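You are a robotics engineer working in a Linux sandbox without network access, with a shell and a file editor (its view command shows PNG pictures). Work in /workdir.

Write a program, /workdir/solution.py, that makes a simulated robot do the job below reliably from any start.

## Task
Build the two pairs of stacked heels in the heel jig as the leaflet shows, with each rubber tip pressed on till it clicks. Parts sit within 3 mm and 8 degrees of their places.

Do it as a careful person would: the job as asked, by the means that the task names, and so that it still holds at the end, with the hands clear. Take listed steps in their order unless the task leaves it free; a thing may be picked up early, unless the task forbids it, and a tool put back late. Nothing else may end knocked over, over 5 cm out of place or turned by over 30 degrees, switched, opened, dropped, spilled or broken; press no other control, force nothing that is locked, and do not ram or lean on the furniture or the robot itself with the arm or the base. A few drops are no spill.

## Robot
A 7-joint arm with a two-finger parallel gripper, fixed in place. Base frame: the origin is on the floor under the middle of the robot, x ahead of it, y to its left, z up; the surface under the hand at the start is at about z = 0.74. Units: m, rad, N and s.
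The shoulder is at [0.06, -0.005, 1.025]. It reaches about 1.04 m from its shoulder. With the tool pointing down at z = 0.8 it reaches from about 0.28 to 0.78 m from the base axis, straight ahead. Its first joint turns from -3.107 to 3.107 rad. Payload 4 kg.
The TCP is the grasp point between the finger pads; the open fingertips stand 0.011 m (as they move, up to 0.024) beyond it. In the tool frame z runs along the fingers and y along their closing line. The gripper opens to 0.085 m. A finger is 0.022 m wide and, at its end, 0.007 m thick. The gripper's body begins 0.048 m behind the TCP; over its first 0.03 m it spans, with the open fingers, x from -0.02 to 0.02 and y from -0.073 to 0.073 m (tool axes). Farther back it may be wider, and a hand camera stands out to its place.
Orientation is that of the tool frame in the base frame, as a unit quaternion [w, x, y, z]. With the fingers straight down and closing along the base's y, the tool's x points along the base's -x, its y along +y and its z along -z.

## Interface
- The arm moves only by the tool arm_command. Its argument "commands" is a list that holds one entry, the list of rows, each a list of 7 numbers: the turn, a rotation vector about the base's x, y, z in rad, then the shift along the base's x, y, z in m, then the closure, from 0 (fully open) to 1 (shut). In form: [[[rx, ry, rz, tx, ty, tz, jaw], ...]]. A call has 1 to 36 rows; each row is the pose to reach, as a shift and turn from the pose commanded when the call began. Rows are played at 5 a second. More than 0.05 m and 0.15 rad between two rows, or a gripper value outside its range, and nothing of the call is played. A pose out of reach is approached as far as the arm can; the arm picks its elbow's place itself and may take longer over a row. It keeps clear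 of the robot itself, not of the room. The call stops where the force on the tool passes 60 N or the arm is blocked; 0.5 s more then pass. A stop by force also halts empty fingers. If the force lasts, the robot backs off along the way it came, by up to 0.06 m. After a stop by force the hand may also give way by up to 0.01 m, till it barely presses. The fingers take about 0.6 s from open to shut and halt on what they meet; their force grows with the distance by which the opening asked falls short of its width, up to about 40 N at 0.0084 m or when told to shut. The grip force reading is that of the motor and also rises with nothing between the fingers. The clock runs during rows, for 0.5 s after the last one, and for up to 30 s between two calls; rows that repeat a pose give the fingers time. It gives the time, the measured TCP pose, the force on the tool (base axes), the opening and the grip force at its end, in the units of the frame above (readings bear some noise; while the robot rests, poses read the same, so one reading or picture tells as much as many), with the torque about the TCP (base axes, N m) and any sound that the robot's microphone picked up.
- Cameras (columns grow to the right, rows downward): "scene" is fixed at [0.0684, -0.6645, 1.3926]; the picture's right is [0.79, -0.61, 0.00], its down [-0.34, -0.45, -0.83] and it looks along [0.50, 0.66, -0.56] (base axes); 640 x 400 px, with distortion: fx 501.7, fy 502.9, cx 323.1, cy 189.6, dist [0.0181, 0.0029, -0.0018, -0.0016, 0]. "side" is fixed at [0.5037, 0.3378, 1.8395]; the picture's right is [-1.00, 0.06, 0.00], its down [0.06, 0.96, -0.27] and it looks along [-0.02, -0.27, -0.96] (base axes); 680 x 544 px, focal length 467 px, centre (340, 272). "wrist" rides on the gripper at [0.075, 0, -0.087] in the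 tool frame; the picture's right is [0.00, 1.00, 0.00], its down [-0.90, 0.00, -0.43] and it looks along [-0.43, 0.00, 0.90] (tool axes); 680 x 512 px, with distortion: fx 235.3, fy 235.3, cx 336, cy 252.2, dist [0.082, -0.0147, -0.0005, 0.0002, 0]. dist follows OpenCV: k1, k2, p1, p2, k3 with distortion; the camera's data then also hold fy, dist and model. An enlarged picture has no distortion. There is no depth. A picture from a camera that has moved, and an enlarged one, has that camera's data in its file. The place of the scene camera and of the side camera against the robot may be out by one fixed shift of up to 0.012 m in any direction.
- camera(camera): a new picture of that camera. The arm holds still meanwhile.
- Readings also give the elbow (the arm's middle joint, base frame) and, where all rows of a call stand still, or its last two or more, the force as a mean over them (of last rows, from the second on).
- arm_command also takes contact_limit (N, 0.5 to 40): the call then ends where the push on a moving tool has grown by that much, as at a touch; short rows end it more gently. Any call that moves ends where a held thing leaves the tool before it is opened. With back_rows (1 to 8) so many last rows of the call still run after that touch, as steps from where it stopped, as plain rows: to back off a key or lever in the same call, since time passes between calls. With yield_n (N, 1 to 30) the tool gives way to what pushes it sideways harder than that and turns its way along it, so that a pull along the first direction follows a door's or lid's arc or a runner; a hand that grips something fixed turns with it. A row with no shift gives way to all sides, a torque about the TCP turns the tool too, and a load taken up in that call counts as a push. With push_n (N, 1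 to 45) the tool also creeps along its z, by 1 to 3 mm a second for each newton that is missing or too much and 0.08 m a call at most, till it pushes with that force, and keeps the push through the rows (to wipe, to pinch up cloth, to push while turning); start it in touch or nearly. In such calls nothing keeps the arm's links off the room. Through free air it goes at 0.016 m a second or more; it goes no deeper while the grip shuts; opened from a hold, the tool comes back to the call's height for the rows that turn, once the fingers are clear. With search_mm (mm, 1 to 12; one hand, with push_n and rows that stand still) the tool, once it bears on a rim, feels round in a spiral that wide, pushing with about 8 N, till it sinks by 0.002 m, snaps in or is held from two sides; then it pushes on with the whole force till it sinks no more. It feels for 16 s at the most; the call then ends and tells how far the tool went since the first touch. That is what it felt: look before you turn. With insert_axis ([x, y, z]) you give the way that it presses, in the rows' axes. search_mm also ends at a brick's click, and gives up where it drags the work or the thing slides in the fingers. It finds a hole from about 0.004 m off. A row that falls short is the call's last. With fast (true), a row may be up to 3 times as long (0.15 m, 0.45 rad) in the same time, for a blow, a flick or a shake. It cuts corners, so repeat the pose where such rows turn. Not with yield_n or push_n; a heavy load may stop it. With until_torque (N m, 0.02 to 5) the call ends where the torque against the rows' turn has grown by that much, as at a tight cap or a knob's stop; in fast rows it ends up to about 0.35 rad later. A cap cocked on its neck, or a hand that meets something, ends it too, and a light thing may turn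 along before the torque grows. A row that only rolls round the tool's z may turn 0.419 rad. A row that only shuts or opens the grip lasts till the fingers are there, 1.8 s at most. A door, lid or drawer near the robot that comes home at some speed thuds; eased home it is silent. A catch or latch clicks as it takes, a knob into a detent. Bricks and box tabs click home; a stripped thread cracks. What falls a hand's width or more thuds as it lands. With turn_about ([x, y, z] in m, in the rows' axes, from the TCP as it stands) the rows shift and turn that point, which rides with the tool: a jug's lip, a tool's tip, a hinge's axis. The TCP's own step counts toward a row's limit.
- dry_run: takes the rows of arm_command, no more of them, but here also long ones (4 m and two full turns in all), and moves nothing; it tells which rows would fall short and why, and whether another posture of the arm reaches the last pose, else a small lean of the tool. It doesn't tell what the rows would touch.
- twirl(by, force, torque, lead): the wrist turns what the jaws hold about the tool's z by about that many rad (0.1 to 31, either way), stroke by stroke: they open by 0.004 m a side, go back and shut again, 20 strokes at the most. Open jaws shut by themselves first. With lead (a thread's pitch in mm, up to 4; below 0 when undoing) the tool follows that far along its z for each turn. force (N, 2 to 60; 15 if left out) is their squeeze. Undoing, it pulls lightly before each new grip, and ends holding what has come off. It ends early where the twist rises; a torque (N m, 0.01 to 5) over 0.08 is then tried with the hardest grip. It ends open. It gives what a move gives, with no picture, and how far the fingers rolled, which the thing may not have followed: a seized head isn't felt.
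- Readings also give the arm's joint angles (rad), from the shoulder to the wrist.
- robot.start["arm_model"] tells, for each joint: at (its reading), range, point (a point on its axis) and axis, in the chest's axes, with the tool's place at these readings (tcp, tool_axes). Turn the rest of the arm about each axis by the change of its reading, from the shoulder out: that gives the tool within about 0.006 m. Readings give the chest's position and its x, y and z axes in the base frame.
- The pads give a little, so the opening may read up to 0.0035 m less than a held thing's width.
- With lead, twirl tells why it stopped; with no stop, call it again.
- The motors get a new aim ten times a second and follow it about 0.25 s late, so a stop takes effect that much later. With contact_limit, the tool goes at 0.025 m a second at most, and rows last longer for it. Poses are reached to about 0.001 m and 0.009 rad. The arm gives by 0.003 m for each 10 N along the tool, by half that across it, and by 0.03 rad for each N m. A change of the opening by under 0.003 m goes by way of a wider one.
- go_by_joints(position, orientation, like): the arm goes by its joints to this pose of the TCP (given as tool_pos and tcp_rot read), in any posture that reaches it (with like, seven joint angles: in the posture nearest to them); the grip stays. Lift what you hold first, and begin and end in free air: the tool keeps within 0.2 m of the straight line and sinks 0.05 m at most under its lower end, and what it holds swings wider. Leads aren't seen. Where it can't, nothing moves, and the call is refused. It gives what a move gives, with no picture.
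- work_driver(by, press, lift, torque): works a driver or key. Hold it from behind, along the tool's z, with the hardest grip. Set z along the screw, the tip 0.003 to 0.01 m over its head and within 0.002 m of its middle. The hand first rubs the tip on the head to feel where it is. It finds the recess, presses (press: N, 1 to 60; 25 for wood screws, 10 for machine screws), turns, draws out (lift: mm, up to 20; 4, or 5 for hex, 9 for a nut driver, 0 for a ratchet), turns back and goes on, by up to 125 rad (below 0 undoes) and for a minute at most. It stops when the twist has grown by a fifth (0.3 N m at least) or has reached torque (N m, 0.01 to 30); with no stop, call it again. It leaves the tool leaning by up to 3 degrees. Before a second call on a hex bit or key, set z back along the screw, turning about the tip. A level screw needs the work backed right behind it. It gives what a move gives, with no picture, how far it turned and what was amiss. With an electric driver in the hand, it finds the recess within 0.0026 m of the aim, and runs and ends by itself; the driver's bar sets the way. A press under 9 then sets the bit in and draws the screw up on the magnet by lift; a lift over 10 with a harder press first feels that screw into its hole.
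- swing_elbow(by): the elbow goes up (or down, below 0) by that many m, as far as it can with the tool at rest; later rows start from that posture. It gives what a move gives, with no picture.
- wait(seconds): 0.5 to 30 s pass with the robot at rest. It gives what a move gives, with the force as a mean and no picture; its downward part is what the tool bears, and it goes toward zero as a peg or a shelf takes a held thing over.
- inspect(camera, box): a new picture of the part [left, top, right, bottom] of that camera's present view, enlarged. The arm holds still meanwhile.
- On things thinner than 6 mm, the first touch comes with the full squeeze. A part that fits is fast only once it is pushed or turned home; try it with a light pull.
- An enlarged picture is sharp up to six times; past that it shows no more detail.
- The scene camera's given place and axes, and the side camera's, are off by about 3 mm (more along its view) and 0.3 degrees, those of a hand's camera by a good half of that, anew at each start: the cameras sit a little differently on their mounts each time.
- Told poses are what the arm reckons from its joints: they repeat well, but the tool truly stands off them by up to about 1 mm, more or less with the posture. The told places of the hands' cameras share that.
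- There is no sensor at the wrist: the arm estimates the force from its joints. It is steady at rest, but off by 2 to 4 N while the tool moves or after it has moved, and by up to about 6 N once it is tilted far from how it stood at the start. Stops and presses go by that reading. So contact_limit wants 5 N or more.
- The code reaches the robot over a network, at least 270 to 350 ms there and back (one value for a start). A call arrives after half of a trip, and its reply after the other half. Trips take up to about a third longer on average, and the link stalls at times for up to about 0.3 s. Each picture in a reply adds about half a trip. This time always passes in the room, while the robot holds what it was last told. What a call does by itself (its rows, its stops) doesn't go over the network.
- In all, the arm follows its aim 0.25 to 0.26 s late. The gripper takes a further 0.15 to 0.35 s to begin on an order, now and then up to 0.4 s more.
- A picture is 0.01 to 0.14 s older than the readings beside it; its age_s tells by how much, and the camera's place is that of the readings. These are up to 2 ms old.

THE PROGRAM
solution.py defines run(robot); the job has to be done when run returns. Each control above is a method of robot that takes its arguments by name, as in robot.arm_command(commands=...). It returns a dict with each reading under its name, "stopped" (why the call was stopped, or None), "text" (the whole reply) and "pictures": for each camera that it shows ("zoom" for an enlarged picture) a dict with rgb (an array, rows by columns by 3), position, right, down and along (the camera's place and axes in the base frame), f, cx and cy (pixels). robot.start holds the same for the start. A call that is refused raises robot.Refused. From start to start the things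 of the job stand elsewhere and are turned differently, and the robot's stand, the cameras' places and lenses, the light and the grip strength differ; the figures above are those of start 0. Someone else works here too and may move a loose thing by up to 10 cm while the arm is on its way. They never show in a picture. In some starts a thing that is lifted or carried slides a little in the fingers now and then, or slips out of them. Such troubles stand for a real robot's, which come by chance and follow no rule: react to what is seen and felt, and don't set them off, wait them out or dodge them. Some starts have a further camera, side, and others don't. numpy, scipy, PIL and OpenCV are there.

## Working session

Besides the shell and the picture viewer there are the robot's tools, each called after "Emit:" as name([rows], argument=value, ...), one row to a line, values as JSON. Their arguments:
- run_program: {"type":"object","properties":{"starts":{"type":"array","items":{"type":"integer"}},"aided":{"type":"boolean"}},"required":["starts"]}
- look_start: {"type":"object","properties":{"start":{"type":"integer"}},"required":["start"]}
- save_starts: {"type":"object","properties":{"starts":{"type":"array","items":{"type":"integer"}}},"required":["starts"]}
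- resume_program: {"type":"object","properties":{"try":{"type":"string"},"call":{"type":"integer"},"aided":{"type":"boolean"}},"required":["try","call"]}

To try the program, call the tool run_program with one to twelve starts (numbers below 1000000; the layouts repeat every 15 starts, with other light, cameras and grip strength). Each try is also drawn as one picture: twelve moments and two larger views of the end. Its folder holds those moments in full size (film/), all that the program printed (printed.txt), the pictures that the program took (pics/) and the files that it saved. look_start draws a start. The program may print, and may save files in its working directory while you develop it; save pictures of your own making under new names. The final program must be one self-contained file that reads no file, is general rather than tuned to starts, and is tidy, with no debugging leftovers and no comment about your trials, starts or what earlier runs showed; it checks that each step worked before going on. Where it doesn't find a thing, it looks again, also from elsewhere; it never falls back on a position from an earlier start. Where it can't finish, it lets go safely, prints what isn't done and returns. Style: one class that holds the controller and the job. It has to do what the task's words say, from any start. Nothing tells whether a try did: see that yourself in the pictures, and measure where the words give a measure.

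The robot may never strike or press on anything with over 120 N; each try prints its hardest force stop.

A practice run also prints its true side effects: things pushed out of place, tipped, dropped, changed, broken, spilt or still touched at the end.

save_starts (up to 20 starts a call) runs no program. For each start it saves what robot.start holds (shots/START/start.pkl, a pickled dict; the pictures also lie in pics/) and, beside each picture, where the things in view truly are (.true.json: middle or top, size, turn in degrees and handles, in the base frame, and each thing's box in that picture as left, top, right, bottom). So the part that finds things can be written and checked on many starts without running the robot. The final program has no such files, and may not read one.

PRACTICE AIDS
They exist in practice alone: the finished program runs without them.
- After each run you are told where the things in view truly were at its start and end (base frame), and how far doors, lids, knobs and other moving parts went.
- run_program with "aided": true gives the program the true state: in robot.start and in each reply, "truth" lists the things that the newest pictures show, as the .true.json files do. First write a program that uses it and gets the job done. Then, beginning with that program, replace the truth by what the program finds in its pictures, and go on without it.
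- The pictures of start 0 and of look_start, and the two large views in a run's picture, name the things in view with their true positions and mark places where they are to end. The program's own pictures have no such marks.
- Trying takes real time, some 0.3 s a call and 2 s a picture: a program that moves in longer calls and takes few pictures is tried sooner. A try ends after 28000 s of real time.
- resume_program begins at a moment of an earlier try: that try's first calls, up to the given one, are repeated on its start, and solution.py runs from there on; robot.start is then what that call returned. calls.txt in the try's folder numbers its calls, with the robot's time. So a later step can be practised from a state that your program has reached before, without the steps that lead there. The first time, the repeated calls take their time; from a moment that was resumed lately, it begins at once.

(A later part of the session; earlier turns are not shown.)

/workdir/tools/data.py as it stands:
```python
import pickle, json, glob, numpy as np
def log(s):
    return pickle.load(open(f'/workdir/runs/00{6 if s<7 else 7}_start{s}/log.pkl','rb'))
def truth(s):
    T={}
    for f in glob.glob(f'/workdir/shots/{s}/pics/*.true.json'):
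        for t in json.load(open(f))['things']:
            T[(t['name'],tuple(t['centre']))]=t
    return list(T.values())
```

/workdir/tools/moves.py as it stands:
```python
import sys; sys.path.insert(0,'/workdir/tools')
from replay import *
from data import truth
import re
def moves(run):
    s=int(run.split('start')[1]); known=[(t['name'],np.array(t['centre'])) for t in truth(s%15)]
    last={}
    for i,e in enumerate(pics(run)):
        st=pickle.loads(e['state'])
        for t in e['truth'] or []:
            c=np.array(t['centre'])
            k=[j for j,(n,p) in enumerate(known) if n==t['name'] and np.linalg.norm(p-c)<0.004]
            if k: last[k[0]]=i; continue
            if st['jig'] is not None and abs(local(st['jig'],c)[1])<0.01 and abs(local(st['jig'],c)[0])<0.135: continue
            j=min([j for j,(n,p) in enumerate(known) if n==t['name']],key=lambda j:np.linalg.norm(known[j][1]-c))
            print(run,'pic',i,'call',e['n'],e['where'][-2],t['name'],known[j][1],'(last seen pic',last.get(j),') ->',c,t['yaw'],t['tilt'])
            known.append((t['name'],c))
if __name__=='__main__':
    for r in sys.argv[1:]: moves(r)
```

Emit:
run_program(starts=[0,2,4,5,6,7,8,9,10,11,12,13], aided=true)

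```text
start 0: the program ran to its end; ended at 604 s after 289 calls; force stops 0; side effects: none; picture: runs/009_start0/film.png
truly, at the start (base frame, m): red heel core middle [0.483, 0.289, 0.767], turned 153.0 degrees; cream heel lift middle [0.499, 0.2, 0.744], turned -90.0 degrees; brown heel lift middle [0.479, 0.017, 0.744], turned -33.0 degrees; red heel core middle [0.782, -0.341, 0.767], turned 163.0 degrees; cream heel lift middle [0.451, -0.068, 0.744], turned -25.0 degrees; brown heel lift middle [0.543, 0.104, 0.744], turned -150.0 degrees; black heel core middle [0.597, -0.264, 0.767], turned -99.0 degrees; orange heel lift middle [0.468, 0.11, 0.744], turned -175.0 degrees; grey heel lift middle [0.505, -0.312, 0.744], turned 74.0 degrees; black heel core middle [0.583, 0.468, 0.767], turned -87.0 degrees; orange heel lift middle [0.5, -0.156, 0.744], turned 127.0 degrees; grey heel lift middle [0.718, 0.283, 0.744], turned 43.0 degrees; rubber heel tip middle [0.625, 0.345, 0.744], turned -130.0 degrees; rubber heel tip middle [0.554, -0.383, 0.744], turned -14.0 degrees; rubber heel tip middle [0.491, 0.431, 0.744], turned 2.0 degrees; rubber heel tip middle [0.563, 0.002, 0.744], turned 35.0 degrees
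truly, at the end (base frame, m): red heel core middle [0.63, 0.136, 0.779], turned -89.0 degrees; cream heel lift middle [0.632, 0.136, 0.788], turned -89.0 degrees; brown heel lift middle [0.632, 0.052, 0.797], turned -90.0 degrees; red heel core middle [0.63, 0.052, 0.779], turned -90.0 degrees; cream heel lift middle [0.632, 0.053, 0.788], turned -90.0 degrees; brown heel lift middle [0.632, 0.136, 0.797], turned -90.0 degrees; black heel core middle [0.63, -0.116, 0.779], turned -91.0 degrees; orange heel lift middle [0.632, -0.032, 0.788], turned -90.0 degrees; grey heel lift middle [0.632, -0.115, 0.797], turned -90.0 degrees; black heel core middle [0.63, -0.032, 0.779], turned -90.0 degrees; orange heel lift middle [0.632, -0.115, 0.788], turned -90.0 degrees; grey heel lift middle [0.632, -0.031, 0.797], turned -90.0 degrees; rubber heel tip middle [0.632, 0.136, 0.807], turned -90.0 degrees; rubber heel tip middle [0.632, -0.116, 0.807], turned -90.0 degrees; rubber heel tip middle [0.633, 0.052, 0.807], turned -90.0 degrees; rubber heel tip middle [0.632, -0.032, 0.807], turned -90.0 degrees

start 2: the program ran to its end; ended at 626 s after 300 calls; force stops 0; side effects: none; picture: runs/009_start2/film.png
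truly, at the start (base frame, m): red heel core middle [0.8, 0.377, 0.767], turned -52.0 degrees; cream heel lift middle [0.502, -0.046, 0.744], turned 179.0 degrees; brown heel lift middle [0.821, -0.442, 0.744], turned -165.0 degrees; red heel core middle [0.717, -0.386, 0.767], turned -99.0 degrees; cream heel lift middle [0.621, -0.465, 0.744], turned 144.0 degrees; brown heel lift middle [0.655, 0.233, 0.744], turned 30.0 degrees; black heel core middle [0.519, -0.278, 0.767], turned -108.0 degrees; orange heel lift middle [0.514, 0.349, 0.744], turned -47.0 degrees; grey heel lift middle [0.597, -0.385, 0.744], turned 69.0 degrees; black heel core middle [0.621, 0.361, 0.767], turned 174.0 degrees; orange heel lift middle [0.518, -0.485, 0.744], turned 39.0 degrees; grey heel lift middle [0.512, 0.227, 0.744], turned 74.0 degrees; rubber heel tip middle [0.56, 0.153, 0.744], turned -179.0 degrees; rubber heel tip middle [0.617, -0.282, 0.744], turned 116.0 degrees; rubber heel tip middle [0.572, -0.079, 0.744], turned -126.0 degrees; rubber heel tip middle [0.693, -0.273, 0.744], turned 34.0 degrees
truly, at the end (base frame, m): red heel core middle [0.68, 0.087, 0.779], turned -90.0 degrees; cream heel lift middle [0.682, 0.003, 0.788], turned -90.0 degrees; brown heel lift middle [0.682, 0.003, 0.797], turned -90.0 degrees; red heel core middle [0.68, 0.003, 0.779], turned -90.0 degrees; cream heel lift middle [0.681, 0.087, 0.788], turned -90.0 degrees; brown heel lift middle [0.682, 0.087, 0.797], turned -89.0 degrees; black heel core middle [0.68, -0.166, 0.779], turned -90.0 degrees; orange heel lift middle [0.682, -0.082, 0.788], turned -90.0 degrees; grey heel lift middle [0.682, -0.166, 0.797], turned -90.0 degrees; black heel core middle [0.68, -0.081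, 0.779], turned -90.0 degrees; orange heel lift middle [0.682, -0.166, 0.788], turned -90.0 degrees; grey heel lift middle [0.682, -0.082, 0.797], turned -90.0 degrees; rubber heel tip middle [0.682, 0.087, 0.807], turned -90.0 degrees; rubber heel tip middle [0.682, 0.003, 0.807], turned -90.0 degrees; rubber heel tip middle [0.683, -0.081, 0.807], turned -91.0 degrees; rubber heel tip middle [0.683, -0.166, 0.807], turned -90.0 degrees
Setback: the grey lift is not where it was

start 4: the program ran to its end; ended at 35 s after 10 calls; force stops 0; side effects: none; picture: runs/009_start4/film.png
truly, at the start (base frame, m): red heel core middle [0.706, 0.222, 0.767], turned -159.0 degrees; cream heel lift middle [0.647, 0.335, 0.744], turned 126.0 degrees; brown heel lift middle [0.386, -0.161, 0.744], turned -44.0 degrees; red heel core middle [0.676, -0.363, 0.767], turned -111.0 degrees; cream heel lift middle [0.465, -0.251, 0.744], turned -100.0 degrees; brown heel lift middle [0.444, -0.013, 0.744], turned 7.0 degrees; black heel core middle [0.55, -0.352, 0.767], turned -78.0 degrees; orange heel lift middle [0.614, 0.201, 0.744], turned -151.0 degrees; grey heel lift middle [0.551, -0.459, 0.744], turned -46.0 degrees; black heel core middle [0.496, 0.247, 0.767], turned 32.0 degrees; orange heel lift middle [0.449, -0.334, 0.744], turned 3.0 degrees; grey heel lift middle [0.549, 0.406, 0.744], turned 88.0 degrees; rubber heel tip middle [0.441, 0.161, 0.744], turned 84.0 degrees; rubber heel tip middle [0.595, -0.264, 0.744], turned -64.0 degrees; rubber heel tip middle [0.481, -0.113, 0.744], turned 53.0 degrees; rubber heel tip middle [0.47, 0.089, 0.744], turned -38.0 degrees
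truly, at the end (base frame, m): red heel core middle [0.706, 0.222, 0.767], turned -159.0 degrees; cream heel lift middle [0.647, 0.335, 0.744], turned 126.0 degrees; brown heel lift middle [0.386, -0.161, 0.744], turned -44.0 degrees; red heel core middle [0.676, -0.363, 0.767], turned -111.0 degrees; cream heel lift middle [0.465, -0.251, 0.744], turned -100.0 degrees; brown heel lift middle [0.444, -0.013, 0.744], turned 7.0 degrees; black heel core middle [0.55, -0.352, 0.767], turned -78.0 degrees; orange heel lift middle [0.614, 0.201, 0.744], turned -151.0 degrees; grey heel lift middle [0.551, -0.459, 0.744], turned -46.0 degrees; black heel core middle [0.496, 0.247, 0.767], turned 32.0 degrees; orange heel lift middle [0.449, -0.334, 0.744], turned 3.0 degrees; grey heel lift middle [0.549, 0.406, 0.744], turned 88.0 degrees; rubber heel tip middle [0.441, 0.161, 0.744], turned 84.0 degrees; rubber heel tip middle [0.595, -0.264, 0.744], turned -64.0 degrees; rubber heel tip middle [0.481, -0.113, 0.744], turned 53.0 degrees; rubber heel tip middle [0.47, 0.089, 0.744], turned -38.0 degrees
CRASH were not found")
RuntimeError: the jig and its leaflet were not found

start 5: the program ran to its end; ended at 577 s after 279 calls; force stops 0; side effects: none; picture: runs/009_start5/film.png
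truly, at the start (base frame, m): red heel core middle [0.591, 0.222, 0.767], turned 97.0 degrees; cream heel lift middle [0.389, 0.15, 0.744], turned 60.0 degrees; brown heel lift middle [0.559, -0.38, 0.744], turned -32.0 degrees; red heel core middle [0.564, -0.518, 0.767], turned 45.0 degrees; cream heel lift middle [0.399, -0.293, 0.744], turned 132.0 degrees; brown heel lift middle [0.483, 0.296, 0.744], turned -115.0 degrees; black heel core middle [0.507, -0.28, 0.767], turned -156.0 degrees; orange heel lift middle [0.385, 0.245, 0.744], turned -172.0 degrees; grey heel lift middle [0.474, -0.431, 0.744], turned -125.0 degrees; black heel core middle [0.499, 0.382, 0.767], turned 174.0 degrees; orange heel lift middle [0.399, -0.497, 0.744], turned -177.0 degrees; grey heel lift middle [0.416, 0.075, 0.744], turned -86.0 degrees; rubber heel tip middle [0.614, 0.352, 0.744], turned -54.0 degrees; rubber heel tip middle [0.328, -0.21, 0.744], turned -77.0 degrees; rubber heel tip middle [0.44, -0.082, 0.744], turned 35.0 degrees; rubber heel tip middle [0.427, -0.199, 0.744], turned -114.0 degrees
truly, at the end (base frame, m): red heel core middle [0.53, 0.086, 0.779], turned -90.0 degrees; cream heel lift middle [0.532, 0.086, 0.788], turned -90.0 degrees; brown heel lift middle [0.532, 0.002, 0.797], turned -91.0 degrees; red heel core middle [0.53, 0.002, 0.779], turned -91.0 degrees; cream heel lift middle [0.532, 0.002, 0.788], turned -91.0 degrees; brown heel lift middle [0.532, 0.086, 0.797], turned -90.0 degrees; black heel core middle [0.53, -0.166, 0.779], turned -90.0 degrees; orange heel lift middle [0.532, -0.082, 0.788], turned -90.0 degrees; grey heel lift middle [0.532, -0.166, 0.797], turned -90.0 degrees; black heel core middle [0.53, -0.082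, 0.779], turned -90.0 degrees; orange heel lift middle [0.531, -0.166, 0.788], turned -90.0 degrees; grey heel lift middle [0.532, -0.081, 0.797], turned -90.0 degrees; rubber heel tip middle [0.533, 0.086, 0.807], turned -90.0 degrees; rubber heel tip middle [0.532, 0.002, 0.807], turned -91.0 degrees; rubber heel tip middle [0.532, -0.082, 0.807], turned -91.0 degrees; rubber heel tip middle [0.532, -0.166, 0.807], turned -90.0 degrees
Setback: the black core is not where it was
Setback: stopped in row 14: the held thing left the tool; th

start 6: the program ran to its end; ended at 632 s after 301 calls; force stops 0; side effects: none; picture: runs/009_start6/film.png
truly, at the start (base frame, m): red heel core middle [0.423, 0.126, 0.767], turned -131.0 degrees; cream heel lift middle [0.504, 0.362, 0.744], turned 80.0 degrees; brown heel lift middle [0.52, -0.44, 0.744], turned 139.0 degrees; red heel core middle [0.629, -0.4, 0.767], turned 160.0 degrees; cream heel lift middle [0.437, -0.38, 0.744], turned -119.0 degrees; brown heel lift middle [0.72, 0.276, 0.744], turned 175.0 degrees; black heel core middle [0.435, -0.504, 0.767], turned -20.0 degrees; orange heel lift middle [0.612, 0.278, 0.744], turned 32.0 degrees; grey heel lift middle [0.477, -0.205, 0.744], turned -154.0 degrees; black heel core middle [0.43, 0.34, 0.767], turned -2.0 degrees; orange heel lift middle [0.537, -0.291, 0.744], turned -117.0 degrees; grey heel lift middle [0.637, 0.393, 0.744], turned -78.0 degrees; rubber heel tip middle [0.515, 0.197, 0.744], turned -111.0 degrees; rubber heel tip middle [0.424, -0.12, 0.744], turned 101.0 degrees; rubber heel tip middle [0.409, 0.036, 0.744], turned 111.0 degrees; rubber heel tip middle [0.495, -0.11, 0.744], turned -1.0 degrees
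truly, at the end (base frame, m): red heel core middle [0.58, 0.086, 0.779], turned -90.0 degrees; cream heel lift middle [0.582, 0.086, 0.788], turned -90.0 degrees; brown heel lift middle [0.582, 0.003, 0.797], turned -90.0 degrees; red heel core middle [0.58, 0.002, 0.779], turned -90.0 degrees; cream heel lift middle [0.581, 0.002, 0.788], turned -90.0 degrees; brown heel lift middle [0.582, 0.086, 0.797], turned -90.0 degrees; black heel core middle [0.58, -0.166, 0.779], turned -90.0 degrees; orange heel lift middle [0.582, -0.083, 0.788], turned -89.0 degrees; grey heel lift middle [0.582, -0.166, 0.797], turned -90.0 degrees; black heel core middle [0.58, -0.082, 0.779], turned -90.0 degrees; orange heel lift middle [0.582, -0.166, 0.788], turned -90.0 degrees; grey heel lift middle [0.582, -0.082, 0.797], turned -89.0 degrees; rubber heel tip middle [0.582, 0.086, 0.807], turned -90.0 degrees; rubber heel tip middle [0.582, -0.166, 0.807], turned -90.0 degrees; rubber heel tip middle [0.582, 0.002, 0.807], turned -90.0 degrees; rubber heel tip middle [0.582, -0.082, 0.807], turned -90.0 degrees
Setback: the red core is not where it was
Setback: stopped in row 10: the held thing left the tool; th
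Setback: stopped in row 8: the held thing left the tool; the

start 7: the program ran to its end; ended at 627 s after 297 calls; force stops 0; side effects: none; picture: runs/009_start7/film.png
truly, at the start (base frame, m): red heel core middle [0.642, 0.363, 0.767], turned -83.0 degrees; cream heel lift middle [0.466, 0.54, 0.744], turned 62.0 degrees; brown heel lift middle [0.539, -0.254, 0.744], turned -111.0 degrees; red heel core middle [0.744, -0.281, 0.767], turned -36.0 degrees; cream heel lift middle [0.624, -0.189, 0.744], turned 167.0 degrees; brown heel lift middle [0.499, 0.392, 0.744], turned 55.0 degrees; black heel core middle [0.571, -0.108, 0.767], turned -88.0 degrees; orange heel lift middle [0.747, 0.44, 0.744], turned 39.0 degrees; grey heel lift middle [0.541, -0.365, 0.744], turned -63.0 degrees; black heel core middle [0.611, 0.448, 0.767], turned 148.0 degrees; orange heel lift middle [0.493, -0.028, 0.744], turned -36.0 degrees; grey heel lift middle [0.446, 0.265, 0.744], turned 1.0 degrees; rubber heel tip middle [0.444, 0.143, 0.744], turned 112.0 degrees; rubber heel tip middle [0.747, -0.178, 0.744], turned -22.0 degrees; rubber heel tip middle [0.535, 0.2, 0.744], turned 27.0 degrees; rubber heel tip middle [0.533, 0.088, 0.744], turned 86.0 degrees
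truly, at the end (base frame, m): red heel core middle [0.63, 0.236, 0.779], turned -90.0 degrees; cream heel lift middle [0.632, 0.237, 0.788], turned -90.0 degrees; brown heel lift middle [0.632, 0.153, 0.797], turned -90.0 degrees; red heel core middle [0.63, 0.153, 0.779], turned -90.0 degrees; cream heel lift middle [0.631, 0.153, 0.788], turned -90.0 degrees; brown heel lift middle [0.632, 0.236, 0.797], turned -90.0 degrees; black heel core middle [0.63, -0.016, 0.779], turned -90.0 degrees; orange heel lift middle [0.632, 0.068, 0.788], turned -91.0 degrees; grey heel lift middle [0.632, -0.016, 0.797], turned -90.0 degrees; black heel core middle [0.63, 0.068, 0.779], turned -90.0 degrees; orange heel lift middle [0.632, -0.015, 0.788], turned -90.0 degrees; grey heel lift middle [0.632, 0.068, 0.797], turned -90.0 degrees; rubber heel tip middle [0.632, 0.153, 0.807], turned -90.0 degrees; rubber heel tip middle [0.633, -0.016, 0.807], turned -90.0 degrees; rubber heel tip middle [0.633, 0.236, 0.807], turned -90.0 degrees; rubber heel tip middle [0.633, 0.068, 0.807], turned -90.0 degrees

start 8: the program ran to its end; ended at 579 s after 282 calls; force stops 0; side effects: none; picture: runs/009_start8/film.png
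truly, at the start (base frame, m): red heel core middle [0.556, 0.169, 0.767], turned 90.0 degrees; cream heel lift middle [0.665, 0.32, 0.744], turned -50.0 degrees; brown heel lift middle [0.56, -0.387, 0.744], turned -1.0 degrees; red heel core middle [0.571, -0.481, 0.767], turned -32.0 degrees; cream heel lift middle [0.671, -0.46, 0.744], turned 4.0 degrees; brown heel lift middle [0.48, 0.151, 0.744], turned -82.0 degrees; black heel core middle [0.664, -0.332, 0.767], turned 27.0 degrees; orange heel lift middle [0.616, 0.24, 0.744], turned -11.0 degrees; grey heel lift middle [0.433, -0.355, 0.744], turned -176.0 degrees; black heel core middle [0.695, 0.221, 0.767], turned -21.0 degrees; orange heel lift middle [0.44, -0.283, 0.744], turned -96.0 degrees; grey heel lift middle [0.52, 0.273, 0.744], turned -132.0 degrees; rubber heel tip middle [0.445, 0.063, 0.744], turned -109.0 degrees; rubber heel tip middle [0.466, -0.498, 0.744], turned -124.0 degrees; rubber heel tip middle [0.415, -0.075, 0.744], turned 125.0 degrees; rubber heel tip middle [0.482, -0.147, 0.744], turned -171.0 degrees
truly, at the end (base frame, m): red heel core middle [0.58, 0.036, 0.779], turned -90.0 degrees; cream heel lift middle [0.581, 0.037, 0.788], turned -90.0 degrees; brown heel lift middle [0.582, -0.047, 0.797], turned -90.0 degrees; red heel core middle [0.58, -0.048, 0.779], turned -90.0 degrees; cream heel lift middle [0.581, -0.048, 0.788], turned -90.0 degrees; brown heel lift middle [0.582, 0.037, 0.797], turned -90.0 degrees; black heel core middle [0.58, -0.216, 0.779], turned -90.0 degrees; orange heel lift middle [0.582, -0.131, 0.788], turned -89.0 degrees; grey heel lift middle [0.582, -0.215, 0.797], turned -90.0 degrees; black heel core middle [0.58, -0.131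, 0.779], turned -90.0 degrees; orange heel lift middle [0.581, -0.215, 0.788], turned -90.0 degrees; grey heel lift middle [0.582, -0.131, 0.797], turned -90.0 degrees; rubber heel tip middle [0.582, 0.036, 0.807], turned -90.0 degrees; rubber heel tip middle [0.582, -0.216, 0.807], turned -90.0 degrees; rubber heel tip middle [0.583, -0.048, 0.807], turned -90.0 degrees; rubber heel tip middle [0.582, -0.131, 0.807], turned -89.0 degrees

start 9: the program ran to its end; ended at 618 s after 298 calls; force stops 0; side effects: none; picture: runs/009_start9/film.png
truly, at the start (base frame, m): red heel core middle [0.582, 0.513, 0.767], turned -87.0 degrees; cream heel lift middle [0.743, 0.46, 0.744], turned -110.0 degrees; brown heel lift middle [0.584, -0.361, 0.744], turned -142.0 degrees; red heel core middle [0.604, -0.196, 0.767], turned -122.0 degrees; cream heel lift middle [0.428, -0.324, 0.744], turned -41.0 degrees; brown heel lift middle [0.649, 0.312, 0.744], turned -111.0 degrees; black heel core middle [0.739, -0.259, 0.767], turned -63.0 degrees; orange heel lift middle [0.47, 0.264, 0.744], turned -5.0 degrees; grey heel lift middle [0.471, -0.152, 0.744], turned -109.0 degrees; black heel core middle [0.47, 0.149, 0.767], turned 99.0 degrees; orange heel lift middle [0.464, -0.049, 0.744], turned -46.0 degrees; grey heel lift middle [0.499, 0.502, 0.744], turned 1.0 degrees; rubber heel tip middle [0.455, 0.028, 0.744], turned -102.0 degrees; rubber heel tip middle [0.547, -0.077, 0.744], turned 5.0 degrees; rubber heel tip middle [0.558, 0.371, 0.744], turned -96.0 degrees; rubber heel tip middle [0.552, 0.203, 0.744], turned -77.0 degrees
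truly, at the end (base frame, m): red heel core middle [0.63, 0.186, 0.779], turned -90.0 degrees; cream heel lift middle [0.631, 0.186, 0.788], turned -90.0 degrees; brown heel lift middle [0.632, 0.102, 0.797], turned -90.0 degrees; red heel core middle [0.63, 0.102, 0.779], turned -90.0 degrees; cream heel lift middle [0.632, 0.102, 0.788], turned -90.0 degrees; brown heel lift middle [0.632, 0.187, 0.797], turned -90.0 degrees; black heel core middle [0.63, -0.066, 0.779], turned -90.0 degrees; orange heel lift middle [0.632, 0.018, 0.788], turned -91.0 degrees; grey heel lift middle [0.632, -0.066, 0.797], turned -90.0 degrees; black heel core middle [0.63, 0.018, 0.779], turned -90.0 degrees; orange heel lift middle [0.632, -0.066, 0.788], turned -90.0 degrees; grey heel lift middle [0.632, 0.018, 0.797], turned -91.0 degrees; rubber heel tip middle [0.633, 0.018, 0.807], turned -90.0 degrees; rubber heel tip middle [0.633, -0.066, 0.807], turned -90.0 degrees; rubber heel tip middle [0.632, 0.186, 0.807], turned -90.0 degrees; rubber heel tip middle [0.632, 0.102, 0.807], turned -90.0 degrees
Setback: the brown lift is not where it was

start 10: the program ran to its end; ended at 342 s after 156 calls; force stops 0; side effects: none; picture: runs/009_start10/film.png
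truly, at the start (base frame, m): red heel core middle [0.63, 0.346, 0.767], turned 81.0 degrees; cream heel lift middle [0.782, 0.31, 0.744], turned -105.0 degrees; brown heel lift middle [0.696, -0.399, 0.744], turned 128.0 degrees; red heel core middle [0.45, -0.195, 0.767], turned -9.0 degrees; cream heel lift middle [0.452, -0.306, 0.744], turned -64.0 degrees; brown heel lift middle [0.56, 0.163, 0.744], turned -175.0 degrees; black heel core middle [0.711, -0.25, 0.767], turned 5.0 degrees; orange heel lift middle [0.484, 0.163, 0.744], turned -114.0 degrees; grey heel lift middle [0.529, -0.113, 0.744], turned 39.0 degrees; black heel core middle [0.579, 0.242, 0.767], turned -160.0 degrees; orange heel lift middle [0.562, -0.32, 0.744], turned -49.0 degrees; grey heel lift middle [0.504, 0.345, 0.744], turned -21.0 degrees; rubber heel tip middle [0.542, 0.425, 0.744], turned 178.0 degrees; rubber heel tip middle [0.459, 0.074, 0.744], turned 30.0 degrees; rubber heel tip middle [0.473, 0.254, 0.744], turned 101.0 degrees; rubber heel tip middle [0.506, -0.024, 0.744], turned 22.0 degrees
truly, at the end (base frame, m): red heel core middle [0.63, 0.136, 0.779], turned -91.0 degrees; cream heel lift middle [0.782, 0.31, 0.744], turned -105.0 degrees; brown heel lift middle [0.696, -0.399, 0.744], turned 128.0 degrees; red heel core middle [0.63, 0.052, 0.779], turned -91.0 degrees; cream heel lift middle [0.632, 0.053, 0.788], turned -91.0 degrees; brown heel lift middle [0.56, 0.163, 0.744], turned -175.0 degrees; black heel core middle [0.63, -0.116, 0.779], turned -90.0 degrees; orange heel lift middle [0.632, -0.032, 0.788], turned -90.0 degrees; grey heel lift middle [0.529, -0.113, 0.744], turned 39.0 degrees; black heel core middle [0.63, -0.032, 0.779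], turned -90.0 degrees; orange heel lift middle [0.631, -0.116, 0.788], turned -90.0 degrees; grey heel lift middle [0.504, 0.345, 0.744], turned -21.0 degrees; rubber heel tip middle [0.542, 0.425, 0.744], turned 178.0 degrees; rubber heel tip middle [0.459, 0.074, 0.744], turned 30.0 degrees; rubber heel tip middle [0.473, 0.254, 0.744], turned 101.0 degrees; rubber heel tip middle [0.506, -0.024, 0.744], turned 22.0 degrees
Setback: the cream lift is not where it was
Setback: the cream lift is not where it was
Setback: the cream lift is not where it was
Setback: the cream lift is not where it was
CRASH s not where it was")
RuntimeError: the cream lift is not where it was

start 11: the program ran to its end; ended at 626 s after 304 calls; force stops 0; side effects: none; picture: runs/009_start11/film.png
truly, at the start (base frame, m): red heel core middle [0.654, 0.329, 0.767], turned 83.0 degrees; cream heel lift middle [0.555, 0.266, 0.744], turned -95.0 degrees; brown heel lift middle [0.528, -0.141, 0.744], turned 54.0 degrees; red heel core middle [0.736, -0.366, 0.767], turned -27.0 degrees; cream heel lift middle [0.633, -0.334, 0.744], turned 28.0 degrees; brown heel lift middle [0.619, 0.477, 0.744], turned -76.0 degrees; black heel core middle [0.634, -0.435, 0.767], turned -70.0 degrees; orange heel lift middle [0.493, 0.41, 0.744], turned 141.0 degrees; grey heel lift middle [0.793, -0.237, 0.744], turned 114.0 degrees; black heel core middle [0.572, 0.343, 0.767], turned 90.0 degrees; orange heel lift middle [0.514, -0.037, 0.744], turned 1.0 degrees; grey heel lift middle [0.765, 0.339, 0.744], turned 114.0 degrees; rubber heel tip middle [0.485, 0.222, 0.744], turned -113.0 degrees; rubber heel tip middle [0.502, -0.267, 0.744], turned -28.0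 degrees; rubber heel tip middle [0.469, 0.11, 0.744], turned -30.0 degrees; rubber heel tip middle [0.589, -0.249, 0.744], turned -173.0 degrees
truly, at the end (base frame, m): red heel core middle [0.63, 0.136, 0.779], turned -90.0 degrees; cream heel lift middle [0.632, 0.137, 0.788], turned -90.0 degrees; brown heel lift middle [0.632, 0.052, 0.797], turned -90.0 degrees; red heel core middle [0.63, 0.052, 0.779], turned -90.0 degrees; cream heel lift middle [0.632, 0.052, 0.788], turned -90.0 degrees; brown heel lift middle [0.632, 0.137, 0.797], turned -90.0 degrees; black heel core middle [0.63, -0.116, 0.779], turned -90.0 degrees; orange heel lift middle [0.632, -0.116, 0.788], turned -90.0 degrees; grey heel lift middle [0.632, -0.116, 0.797], turned -90.0 degrees; black heel core middle [0.63, -0.032, 0.779], turned -90.0 degrees; orange heel lift middle [0.631, -0.032, 0.788], turned -90.0 degrees; grey heel lift middle [0.632, -0.031, 0.797], turned -90.0 degrees; rubber heel tip middle [0.632, 0.052, 0.807], turned -90.0 degrees; rubber heel tip middle [0.632, -0.032, 0.807], turned -90.0 degrees; rubber heel tip middle [0.633, 0.136, 0.807], turned -90.0 degrees; rubber heel tip middle [0.632, -0.116, 0.807], turned -91.0 degrees

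start 12: the program ran to its end; ended at 587 s after 280 calls; force stops 0; side effects: none; picture: runs/009_start12/film.png
truly, at the start (base frame, m): red heel core middle [0.726, 0.297, 0.767], turned -85.0 degrees; cream heel lift middle [0.492, 0.463, 0.744], turned -73.0 degrees; brown heel lift middle [0.456, -0.318, 0.744], turned 179.0 degrees; red heel core middle [0.607, -0.245, 0.767], turned 91.0 degrees; cream heel lift middle [0.699, -0.308, 0.744], turned -139.0 degrees; brown heel lift middle [0.447, -0.089, 0.744], turned -101.0 degrees; black heel core middle [0.561, -0.408, 0.767], turned -57.0 degrees; orange heel lift middle [0.449, 0.228, 0.744], turned -33.0 degrees; grey heel lift middle [0.581, -0.325, 0.744], turned 63.0 degrees; black heel core middle [0.449, 0.321, 0.767], turned 93.0 degrees; orange heel lift middle [0.47, -0.179, 0.744], turned 171.0 degrees; grey heel lift middle [0.523, 0.318, 0.744], turned -100.0 degrees; rubber heel tip middle [0.577, 0.245, 0.744], turned -52.0 degrees; rubber heel tip middle [0.407, -0.005, 0.744], turned -9.0 degrees; rubber heel tip middle [0.46, 0.116, 0.744], turned -139.0 degrees; rubber heel tip middle [0.49, 0.032, 0.744], turned -134.0 degrees
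truly, at the end (base frame, m): red heel core middle [0.58, 0.137, 0.779], turned -91.0 degrees; cream heel lift middle [0.581, 0.137, 0.788], turned -90.0 degrees; brown heel lift middle [0.582, 0.137, 0.797], turned -90.0 degrees; red heel core middle [0.58, 0.053, 0.779], turned -90.0 degrees; cream heel lift middle [0.582, 0.052, 0.788], turned -90.0 degrees; brown heel lift middle [0.582, 0.052, 0.797], turned -90.0 degrees; black heel core middle [0.58, -0.116, 0.779], turned -90.0 degrees; orange heel lift middle [0.582, -0.032, 0.788], turned -90.0 degrees; grey heel lift middle [0.582, -0.116, 0.797], turned -90.0 degrees; black heel core middle [0.58, -0.032, 0.779], turned -89.0 degrees; orange heel lift middle [0.581, -0.115, 0.788], turned -90.0 degrees; grey heel lift middle [0.582, -0.032, 0.797], turned -90.0 degrees; rubber heel tip middle [0.582, -0.116, 0.807], turned -90.0 degrees; rubber heel tip middle [0.583, -0.032, 0.807], turned -90.0 degrees; rubber heel tip middle [0.582, 0.137, 0.807], turned -90.0 degrees; rubber heel tip middle [0.582, 0.053, 0.807], turned -90.0 degrees
Setback: the black core is not where it was

start 13: the program ran to its end; ended at 564 s after 282 calls; force stops 0; side effects: none; picture: runs/009_start13/film.png
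truly, at the start (base frame, m): red heel core middle [0.555, 0.21, 0.767], turned -88.0 degrees; cream heel lift middle [0.505, 0.005, 0.744], turned -69.0 degrees; brown heel lift middle [0.437, -0.072, 0.744], turned -161.0 degrees; red heel core middle [0.666, -0.483, 0.767], turned -90.0 degrees; cream heel lift middle [0.462, -0.301, 0.744], turned 96.0 degrees; brown heel lift middle [0.631, 0.381, 0.744], turned -100.0 degrees; black heel core middle [0.545, -0.387, 0.767], turned -8.0 degrees; orange heel lift middle [0.426, 0.295, 0.744], turned 163.0 degrees; grey heel lift middle [0.715, -0.34, 0.744], turned 129.0 degrees; black heel core middle [0.503, 0.131, 0.767], turned 80.0 degrees; orange heel lift middle [0.438, -0.503, 0.744], turned -61.0 degrees; grey heel lift middle [0.625, 0.266, 0.744], turned -88.0 degrees; rubber heel tip middle [0.42, 0.106, 0.744], turned -105.0 degrees; rubber heel tip middle [0.401, 0.039, 0.744], turned -9.0 degrees; rubber heel tip middle [0.414, -0.23, 0.744], turned 171.0 degrees; rubber heel tip middle [0.484, -0.177, 0.744], turned 27.0 degrees
truly, at the end (base frame, m): red heel core middle [0.58, 0.086, 0.779], turned -90.0 degrees; cream heel lift middle [0.582, 0.086, 0.788], turned -90.0 degrees; brown heel lift middle [0.583, 0.002, 0.797], turned -90.0 degrees; red heel core middle [0.58, 0.002, 0.779], turned -90.0 degrees; cream heel lift middle [0.582, 0.002, 0.788], turned -90.0 degrees; brown heel lift middle [0.582, 0.087, 0.797], turned -90.0 degrees; black heel core middle [0.58, -0.166, 0.779], turned -90.0 degrees; orange heel lift middle [0.582, -0.082, 0.788], turned -89.0 degrees; grey heel lift middle [0.582, -0.165, 0.797], turned -90.0 degrees; black heel core middle [0.58, -0.082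, 0.779], turned -89.0 degrees; orange heel lift middle [0.582, -0.165, 0.788], turned -90.0 degrees; grey heel lift middle [0.582, -0.082, 0.797], turned -89.0 degrees; rubber heel tip middle [0.582, 0.086, 0.807], turned -90.0 degrees; rubber heel tip middle [0.583, 0.002, 0.807], turned -90.0 degrees; rubber heel tip middle [0.583, -0.082, 0.807], turned -89.0 degrees; rubber heel tip middle [0.582, -0.166, 0.807], turned -90.0 degrees
```

```bash
cd /workdir; cat runs/009_start4/log.txt | cut -c1-260 | head -60; export OMP_NUM_THREADS=1; python3 tools/moves.py 009_start0 009_start2 009_start5 009_start6 009_start7 009_start8 009_start9 009_start10 009_start11 009_start12 009_start13
```

```text
>> find_jig
>> take_posture [0.46 0.   1.1 ] 0 0.5
#1 t=7.7 go_by_joints  {'position': [0.46, 0.0, 1.1], 'orientation': [np.float64(0.0), np.float64(0.9689124217106447), np.float64(0.0), np.float64(0.2474039592545229)], 'like': [-0.012546393083934154, 0.15, 0.0, 1.6, 0.0, 0.8999999999999999, -0.012546393083934
<< take_posture cpu 0.0 None
#2 t=7.7 picture 0
   rims [ 0.8268 -0.1302  3.0096  2.0843] 0.78
   rims [  3.5427   5.511  -16.0311   2.9458] 0.78
   rims [-2.0904  2.8545 22.6744  2.5494] 0.78
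   rims [  9.2819  -8.0688 -34.7187  -0.7561] 0.72
   rims [ 4.0855  5.1287 12.8806  0.2509] 0.4
>> take_posture [0.46 0.12 1.1 ] 0 0.4
#3 t=12.9 go_by_joints  {'position': [0.46, 0.12, 1.1], 'orientation': [np.float64(0.0), np.float64(0.9800665778412416), np.float64(0.0), np.float64(0.19866933079506122)], 'like': [-0.30395614349722877, 0.15, 0.0, 1.6, 0.0, 0.9999999999999999, -0.3039561434972
<< take_posture cpu 0.0 None
#4 t=12.9 picture 1
   rims [ 1.0319 -1.4958  2.3695 -2.1161] 0.76
   rims [ 0.9948  0.9012 -5.2821 -2.0687] 0.49
   rims [-1.8472 10.3515 21.9609 -2.0608] 0.76
   rims [ 1.7759  0.7523 -5.452  -3.9039] 0.37
   rims [ -3.5399  -4.7059 -10.2698   0.1106] 0.3
>> take_posture [ 0.46 -0.12  1.1 ] 0 0.4
#5 t=19.3 go_by_joints  {'position': [0.46, -0.12, 1.1], 'orientation': [np.float64(0.0), np.float64(0.9800665778412416), np.float64(0.0), np.float64(0.19866933079506122)], 'like': [0.28094909807821994, 0.15, 0.0, 1.6, 0.0, 0.9999999999999999, 0.28094909807821
<< take_posture cpu 0.0 None
#6 t=19.3 picture 2
   rims [0.8159 1.6185 3.0588 0.4574] 0.78
   rims [  3.6944  -1.5007 -16.4212   0.3078] 0.78
   rims [-2.1304 -4.2575 22.6042 -0.0017] 0.79
   rims [  6.3381   8.4295 -21.8864  19.1812] 0.5
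   rims [ -2.0742  -0.2828  -6.3641 -26.349 ] 0.23
>> take_posture [0.46 0.   1.1 ] 0.5 0.6
#7 t=24.6 go_by_joints  {'position': [0.46, 0.0, 1.1], 'orientation': [np.float64(-0.07311286916773026), np.float64(0.9256373912272361), np.float64(0.23635402982999043), np.float64(0.2863331991006687)], 'like': [-0.012546393083934154, 0.15, 0.0, 1.6, 0.0, 0.79
<< take_posture cpu 0.0 None
#8 t=24.6 picture 3
   rims [ -0.0988   1.4231   3.0622 -16.9502] 0.78
   rims [ 2.4013  3.9501 -4.4266  0.3771] 0.56
   rims [  6.0047   2.2116  -4.8205 -19.4088] 0.32
   rims [ -3.1321  -0.1592   2.5715 -20.0952] 0.38
   rims [ 4.4191 -0.8543  4.0308  0.2836] 0.28
>> take_posture [0.46 0.   1.1 ] -0.5 0.6
#9 t=34.0 go_by_joints  {'position': [0.46, 0.0, 1.1], 'orientation': [np.float64(0.07311286916773026), np.float64(0.9256373912272361), np.float64(-0.23635402982999043), np.float64(0.2863331991006687)], 'like': [-0.012546393083934154, 0.15, 0.0, 1.6, 0.0, 0.79
<< take_posture cpu 0.0 None
#10 t=34.0 picture 4
   rims [1.4417 1.2815 3.5166 1.7309] 0.79
   rims [  4.2315   6.982  -15.6486   2.6107] 0.77
   rims [-1.4614  4.287  23.0731  1.7854] 0.79
   rims [ 10.1912  -1.637  -35.4305   1.4977] 0.79
   rims [ -2.1333  -4.6009 -11.945    1.1207] 0.29
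Traceback (most recent call last):
  File "solution.py", line 971, in run
    job.build()
    ~~~~~~~~~^^
  File "solution.py", line 885, in build
    self.find_jig()
    ~~~~~~~~~~~~~^^
  File "solution.py", line 953, in g
    r = f(self, *a, **k)
  File "solution.py", line 616, in find_jig
    raise RuntimeError("the jig and its leaflet were not found")
RuntimeError: the jig and its leaflet were not found

END t 34.0 calls 10
009_start0 pic 19 call 68 pick red heel core [ 0.782 -0.341  0.767] (last seen pic 18 ) -> [ 0.653 -0.302  0.767] 138.0 0
009_start0 pic 23 call 92 pick black heel core [0.583 0.468 0.767] (last seen pic 22 ) -> [0.543 0.368 0.767] -52.0 0
009_start0 pic 48 call 209 pick grey heel lift [0.718 0.283 0.744] (last seen pic 47 ) -> [0.668 0.266 0.744] 113.0 0
009_start0 pic 61 call 275 pick rubber heel tip [0.563 0.002 0.744] (last seen pic 60 ) -> [0.533 0.008 0.744] 32.0 0
009_start2 pic 19 call 69 pick red heel core [ 0.717 -0.386  0.767] (last seen pic 18 ) -> [ 0.534 -0.307  0.767] -123.0 0
009_start2 pic 23 call 92 pick red heel core [0.8   0.377 0.767] (last seen pic 22 ) -> [0.623 0.333 0.767] -59.0 0
009_start2 pic 36 call 158 pick cream heel lift [ 0.621 -0.465  0.744] (last seen pic 35 ) -> [ 0.54  -0.457  0.744] 136.0 0
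009_start2 pic 42 call 187 pick grey heel lift [0.512 0.227 0.744] (last seen pic 41 ) -> [0.582 0.249 0.744] 65.0 0
009_start2 pic 51 call 232 pick brown heel lift [ 0.821 -0.442  0.744] (last seen pic 50 ) -> [ 0.612 -0.367  0.744] -152.0 0
009_start5 pic 18 call 59 pick black heel core [0.499 0.382 0.767] (last seen pic 17 ) -> [0.554 0.436 0.767] 180.0 0
009_start5 pic 24 call 90 pick red heel core [ 0.564 -0.518  0.767] (last seen pic 23 ) -> [ 0.48  -0.343  0.767] 52.0 0
009_start5 pic 31 call 127 look_at cream heel lift [ 0.399 -0.293  0.744] (last seen pic 30 ) -> [ 0.384 -0.214  0.744] 161.0 0
009_start6 pic 15 call 46 pick red heel core [ 0.629 -0.4    0.767] (last seen pic 14 ) -> [ 0.678 -0.39   0.767] 171.0 0
009_start6 pic 24 call 90 pick red heel core [ 0.629 -0.4    0.767] (last seen pic 14 ) -> [ 0.602 -0.367  0.767] -180.0 0
009_start6 pic 51 call 223 pick brown heel lift [0.72  0.276 0.744] (last seen pic 50 ) -> [0.662 0.261 0.744] -157.0 0
009_start7 pic 19 call 69 pick black heel core [0.611 0.448 0.767] (last seen pic 18 ) -> [0.578 0.427 0.767] 130.0 0
009_start7 pic 23 call 94 pick red heel core [ 0.744 -0.281  0.767] (last seen pic 22 ) -> [ 0.664 -0.283  0.767] -25.0 0
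009_start7 pic 36 call 160 pick orange heel lift [0.747 0.44  0.744] (last seen pic 35 ) -> [0.623 0.363 0.744] 33.0 0
009_start7 pic 61 call 283 pick rubber heel tip [ 0.747 -0.178  0.744] (last seen pic 60 ) -> [ 0.699 -0.174  0.744] 104.0 0
009_start8 pic 19 call 71 pick black heel core [ 0.664 -0.332  0.767] (last seen pic 18 ) -> [ 0.636 -0.328  0.767] 101.0 0
009_start8 pic 23 call 95 pick black heel core [0.695 0.221 0.767] (last seen pic 22 ) -> [0.567 0.164 0.767] -71.0 0
009_start8 pic 36 call 159 pick cream heel lift [ 0.671 -0.46   0.744] (last seen pic 35 ) -> [ 0.634 -0.329  0.744] 95.0 0
009_start9 pic 19 call 71 pick black heel core [ 0.739 -0.259  0.767] (last seen pic 18 ) -> [ 0.663 -0.253  0.767] -113.0 0
009_start9 pic 23 call 94 pick red heel core [0.582 0.513 0.767] (last seen pic 22 ) -> [0.483 0.417 0.767] -45.0 0
009_start9 pic 36 call 158 pick cream heel lift [0.743 0.46  0.744] (last seen pic 35 ) -> [0.545 0.287 0.744] -149.0 0
009_start9 pic 45 call 199 pick brown heel lift [ 0.584 -0.361  0.744] (last seen pic 44 ) -> [ 0.566 -0.269  0.744] -134.0 0
009_start9 pic 63 call 285 pick rubber heel tip [0.552 0.203 0.744] (last seen pic 62 ) -> [0.529 0.209 0.744] -66.0 0
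009_start10 pic 22 call 83 pick black heel core [ 0.711 -0.25   0.767] (last seen pic 21 ) -> [ 0.685 -0.244  0.767] 102.0 0
009_start11 pic 19 call 72 pick red heel core [ 0.736 -0.366  0.767] (last seen pic 18 ) -> [ 0.666 -0.234  0.767] -20.0 0
009_start11 pic 23 call 96 pick black heel core [ 0.634 -0.435  0.767] (last seen pic 22 ) -> [ 0.574 -0.408  0.767] -128.0 0
009_start11 pic 42 call 190 pick grey heel lift [ 0.793 -0.237  0.744] (last seen pic 41 ) -> [ 0.668 -0.228  0.744] 93.0 0
009_start11 pic 46 call 214 pick grey heel lift [0.765 0.339 0.744] (last seen pic 45 ) -> [0.653 0.295 0.744] 128.0 0
009_start11 pic 50 call 238 pick brown heel lift [0.619 0.477 0.744] (last seen pic 49 ) -> [0.561 0.429 0.744] -49.0 0
009_start12 pic 12 call 33 pick black heel core [0.449 0.321 0.767] (last seen pic 11 ) -> [0.487 0.394 0.767] 90.0 0
009_start12 pic 21 call 76 pick red heel core [ 0.607 -0.245  0.767] (last seen pic 20 ) -> [ 0.589 -0.231  0.767] 67.0 0
009_start12 pic 25 call 100 pick red heel core [0.726 0.297 0.767] (last seen pic 24 ) -> [0.657 0.28  0.767] -65.0 0
009_start13 pic 22 call 83 pick red heel core [ 0.666 -0.483  0.767] (last seen pic 21 ) -> [ 0.582 -0.397  0.767] -126.0 0
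009_start13 pic 35 call 149 pick cream heel lift [0.505 0.005 0.744] (last seen pic 34 ) -> [0.481 0.005 0.744] -74.0 0
009_start13 pic 48 call 213 pick grey heel lift [ 0.715 -0.34   0.744] (last seen pic 47 ) -> [ 0.616 -0.339  0.744] 59.0 0
```

```bash
cd /workdir && for s in 2 5 6 9 10 12; do echo == $s; grep -B4 -A0 'PRINT' runs/009_start$s/log.txt | grep 'picture\|PRINT\|STOP' | cut -c1-330; done
```

```text
== 2
#187 t=398.1 picture 42
PRINT Setback: the grey lift is not where it was
== 5
#59 t=135.4 picture 18
PRINT Setback: the black core is not where it was
#123 t=274.1 arm_command (23, [0.0, 0.0, 2.276, 0.0198, 0.2802, 0.0216, 1.0]) {} p [0.389, -0.1646, 0.7846] F [-0.9, -0.7, 0.4] w 0.0 29.6 q [-0.61, 0.59, -0.2, 2.11, 0.26, 0.46, 0.31]  STOP stopped in row 14: the held thing left the tool; the commanded pose is now the measured one
PRINT Setback: stopped in row 14: the held thing left the tool; the commanded pose is now the measured one
== 6
#46 t=105.7 picture 15
PRINT Setback: the red core is not where it was
#109 t=240.6 arm_command (13, [0.0, 0.0, 0.4697, 0.0445, 0.125, 0.079, 1.0]) {} p [0.5636, -0.218, 0.8553] F [-1.3, 1.7, 0.6] w 0.0 17.8 q [-0.39, 0.74, 0.05, 1.4, -0.05, 1.0, -1.33]  STOP stopped in row 10: the held thing left the tool; the commanded pose is now the measured one
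PRINT Setback: stopped in row 10: the held thing left the tool; the commanded pose is now the measured one
#227 t=485.5 arm_command (21, [-0.0, 0.0, 1.1706, -0.0801, -0.1746, 0.079, 1.0]) {} p [0.6474, 0.2539, 0.8557] F [-0.3, 2.1, 0.2] w 0.0 17.7 q [0.37, 0.95, -0.09, 0.96, 0.08, 1.23, -0.05]  STOP stopped in row 8: the held thing left the tool; the commanded pose is now the measured one
PRINT Setback: stopped in row 8: the held thing left the tool; the commanded pose is now the measured one
== 9
#199 t=420.6 picture 45
PRINT Setback: the brown lift is not where it was
== 10
#138 t=295.2 picture 34
PRINT Setback: the cream lift is not where it was
#144 t=310.3 picture 36
PRINT Setback: the cream lift is not where it was
#150 t=326.2 picture 38
PRINT Setback: the cream lift is not where it was
#156 t=341.7 picture 40
PRINT Setback: the cream lift is not where it was
== 12
#33 t=80.0 picture 12
PRINT Setback: the black core is not where it was
```

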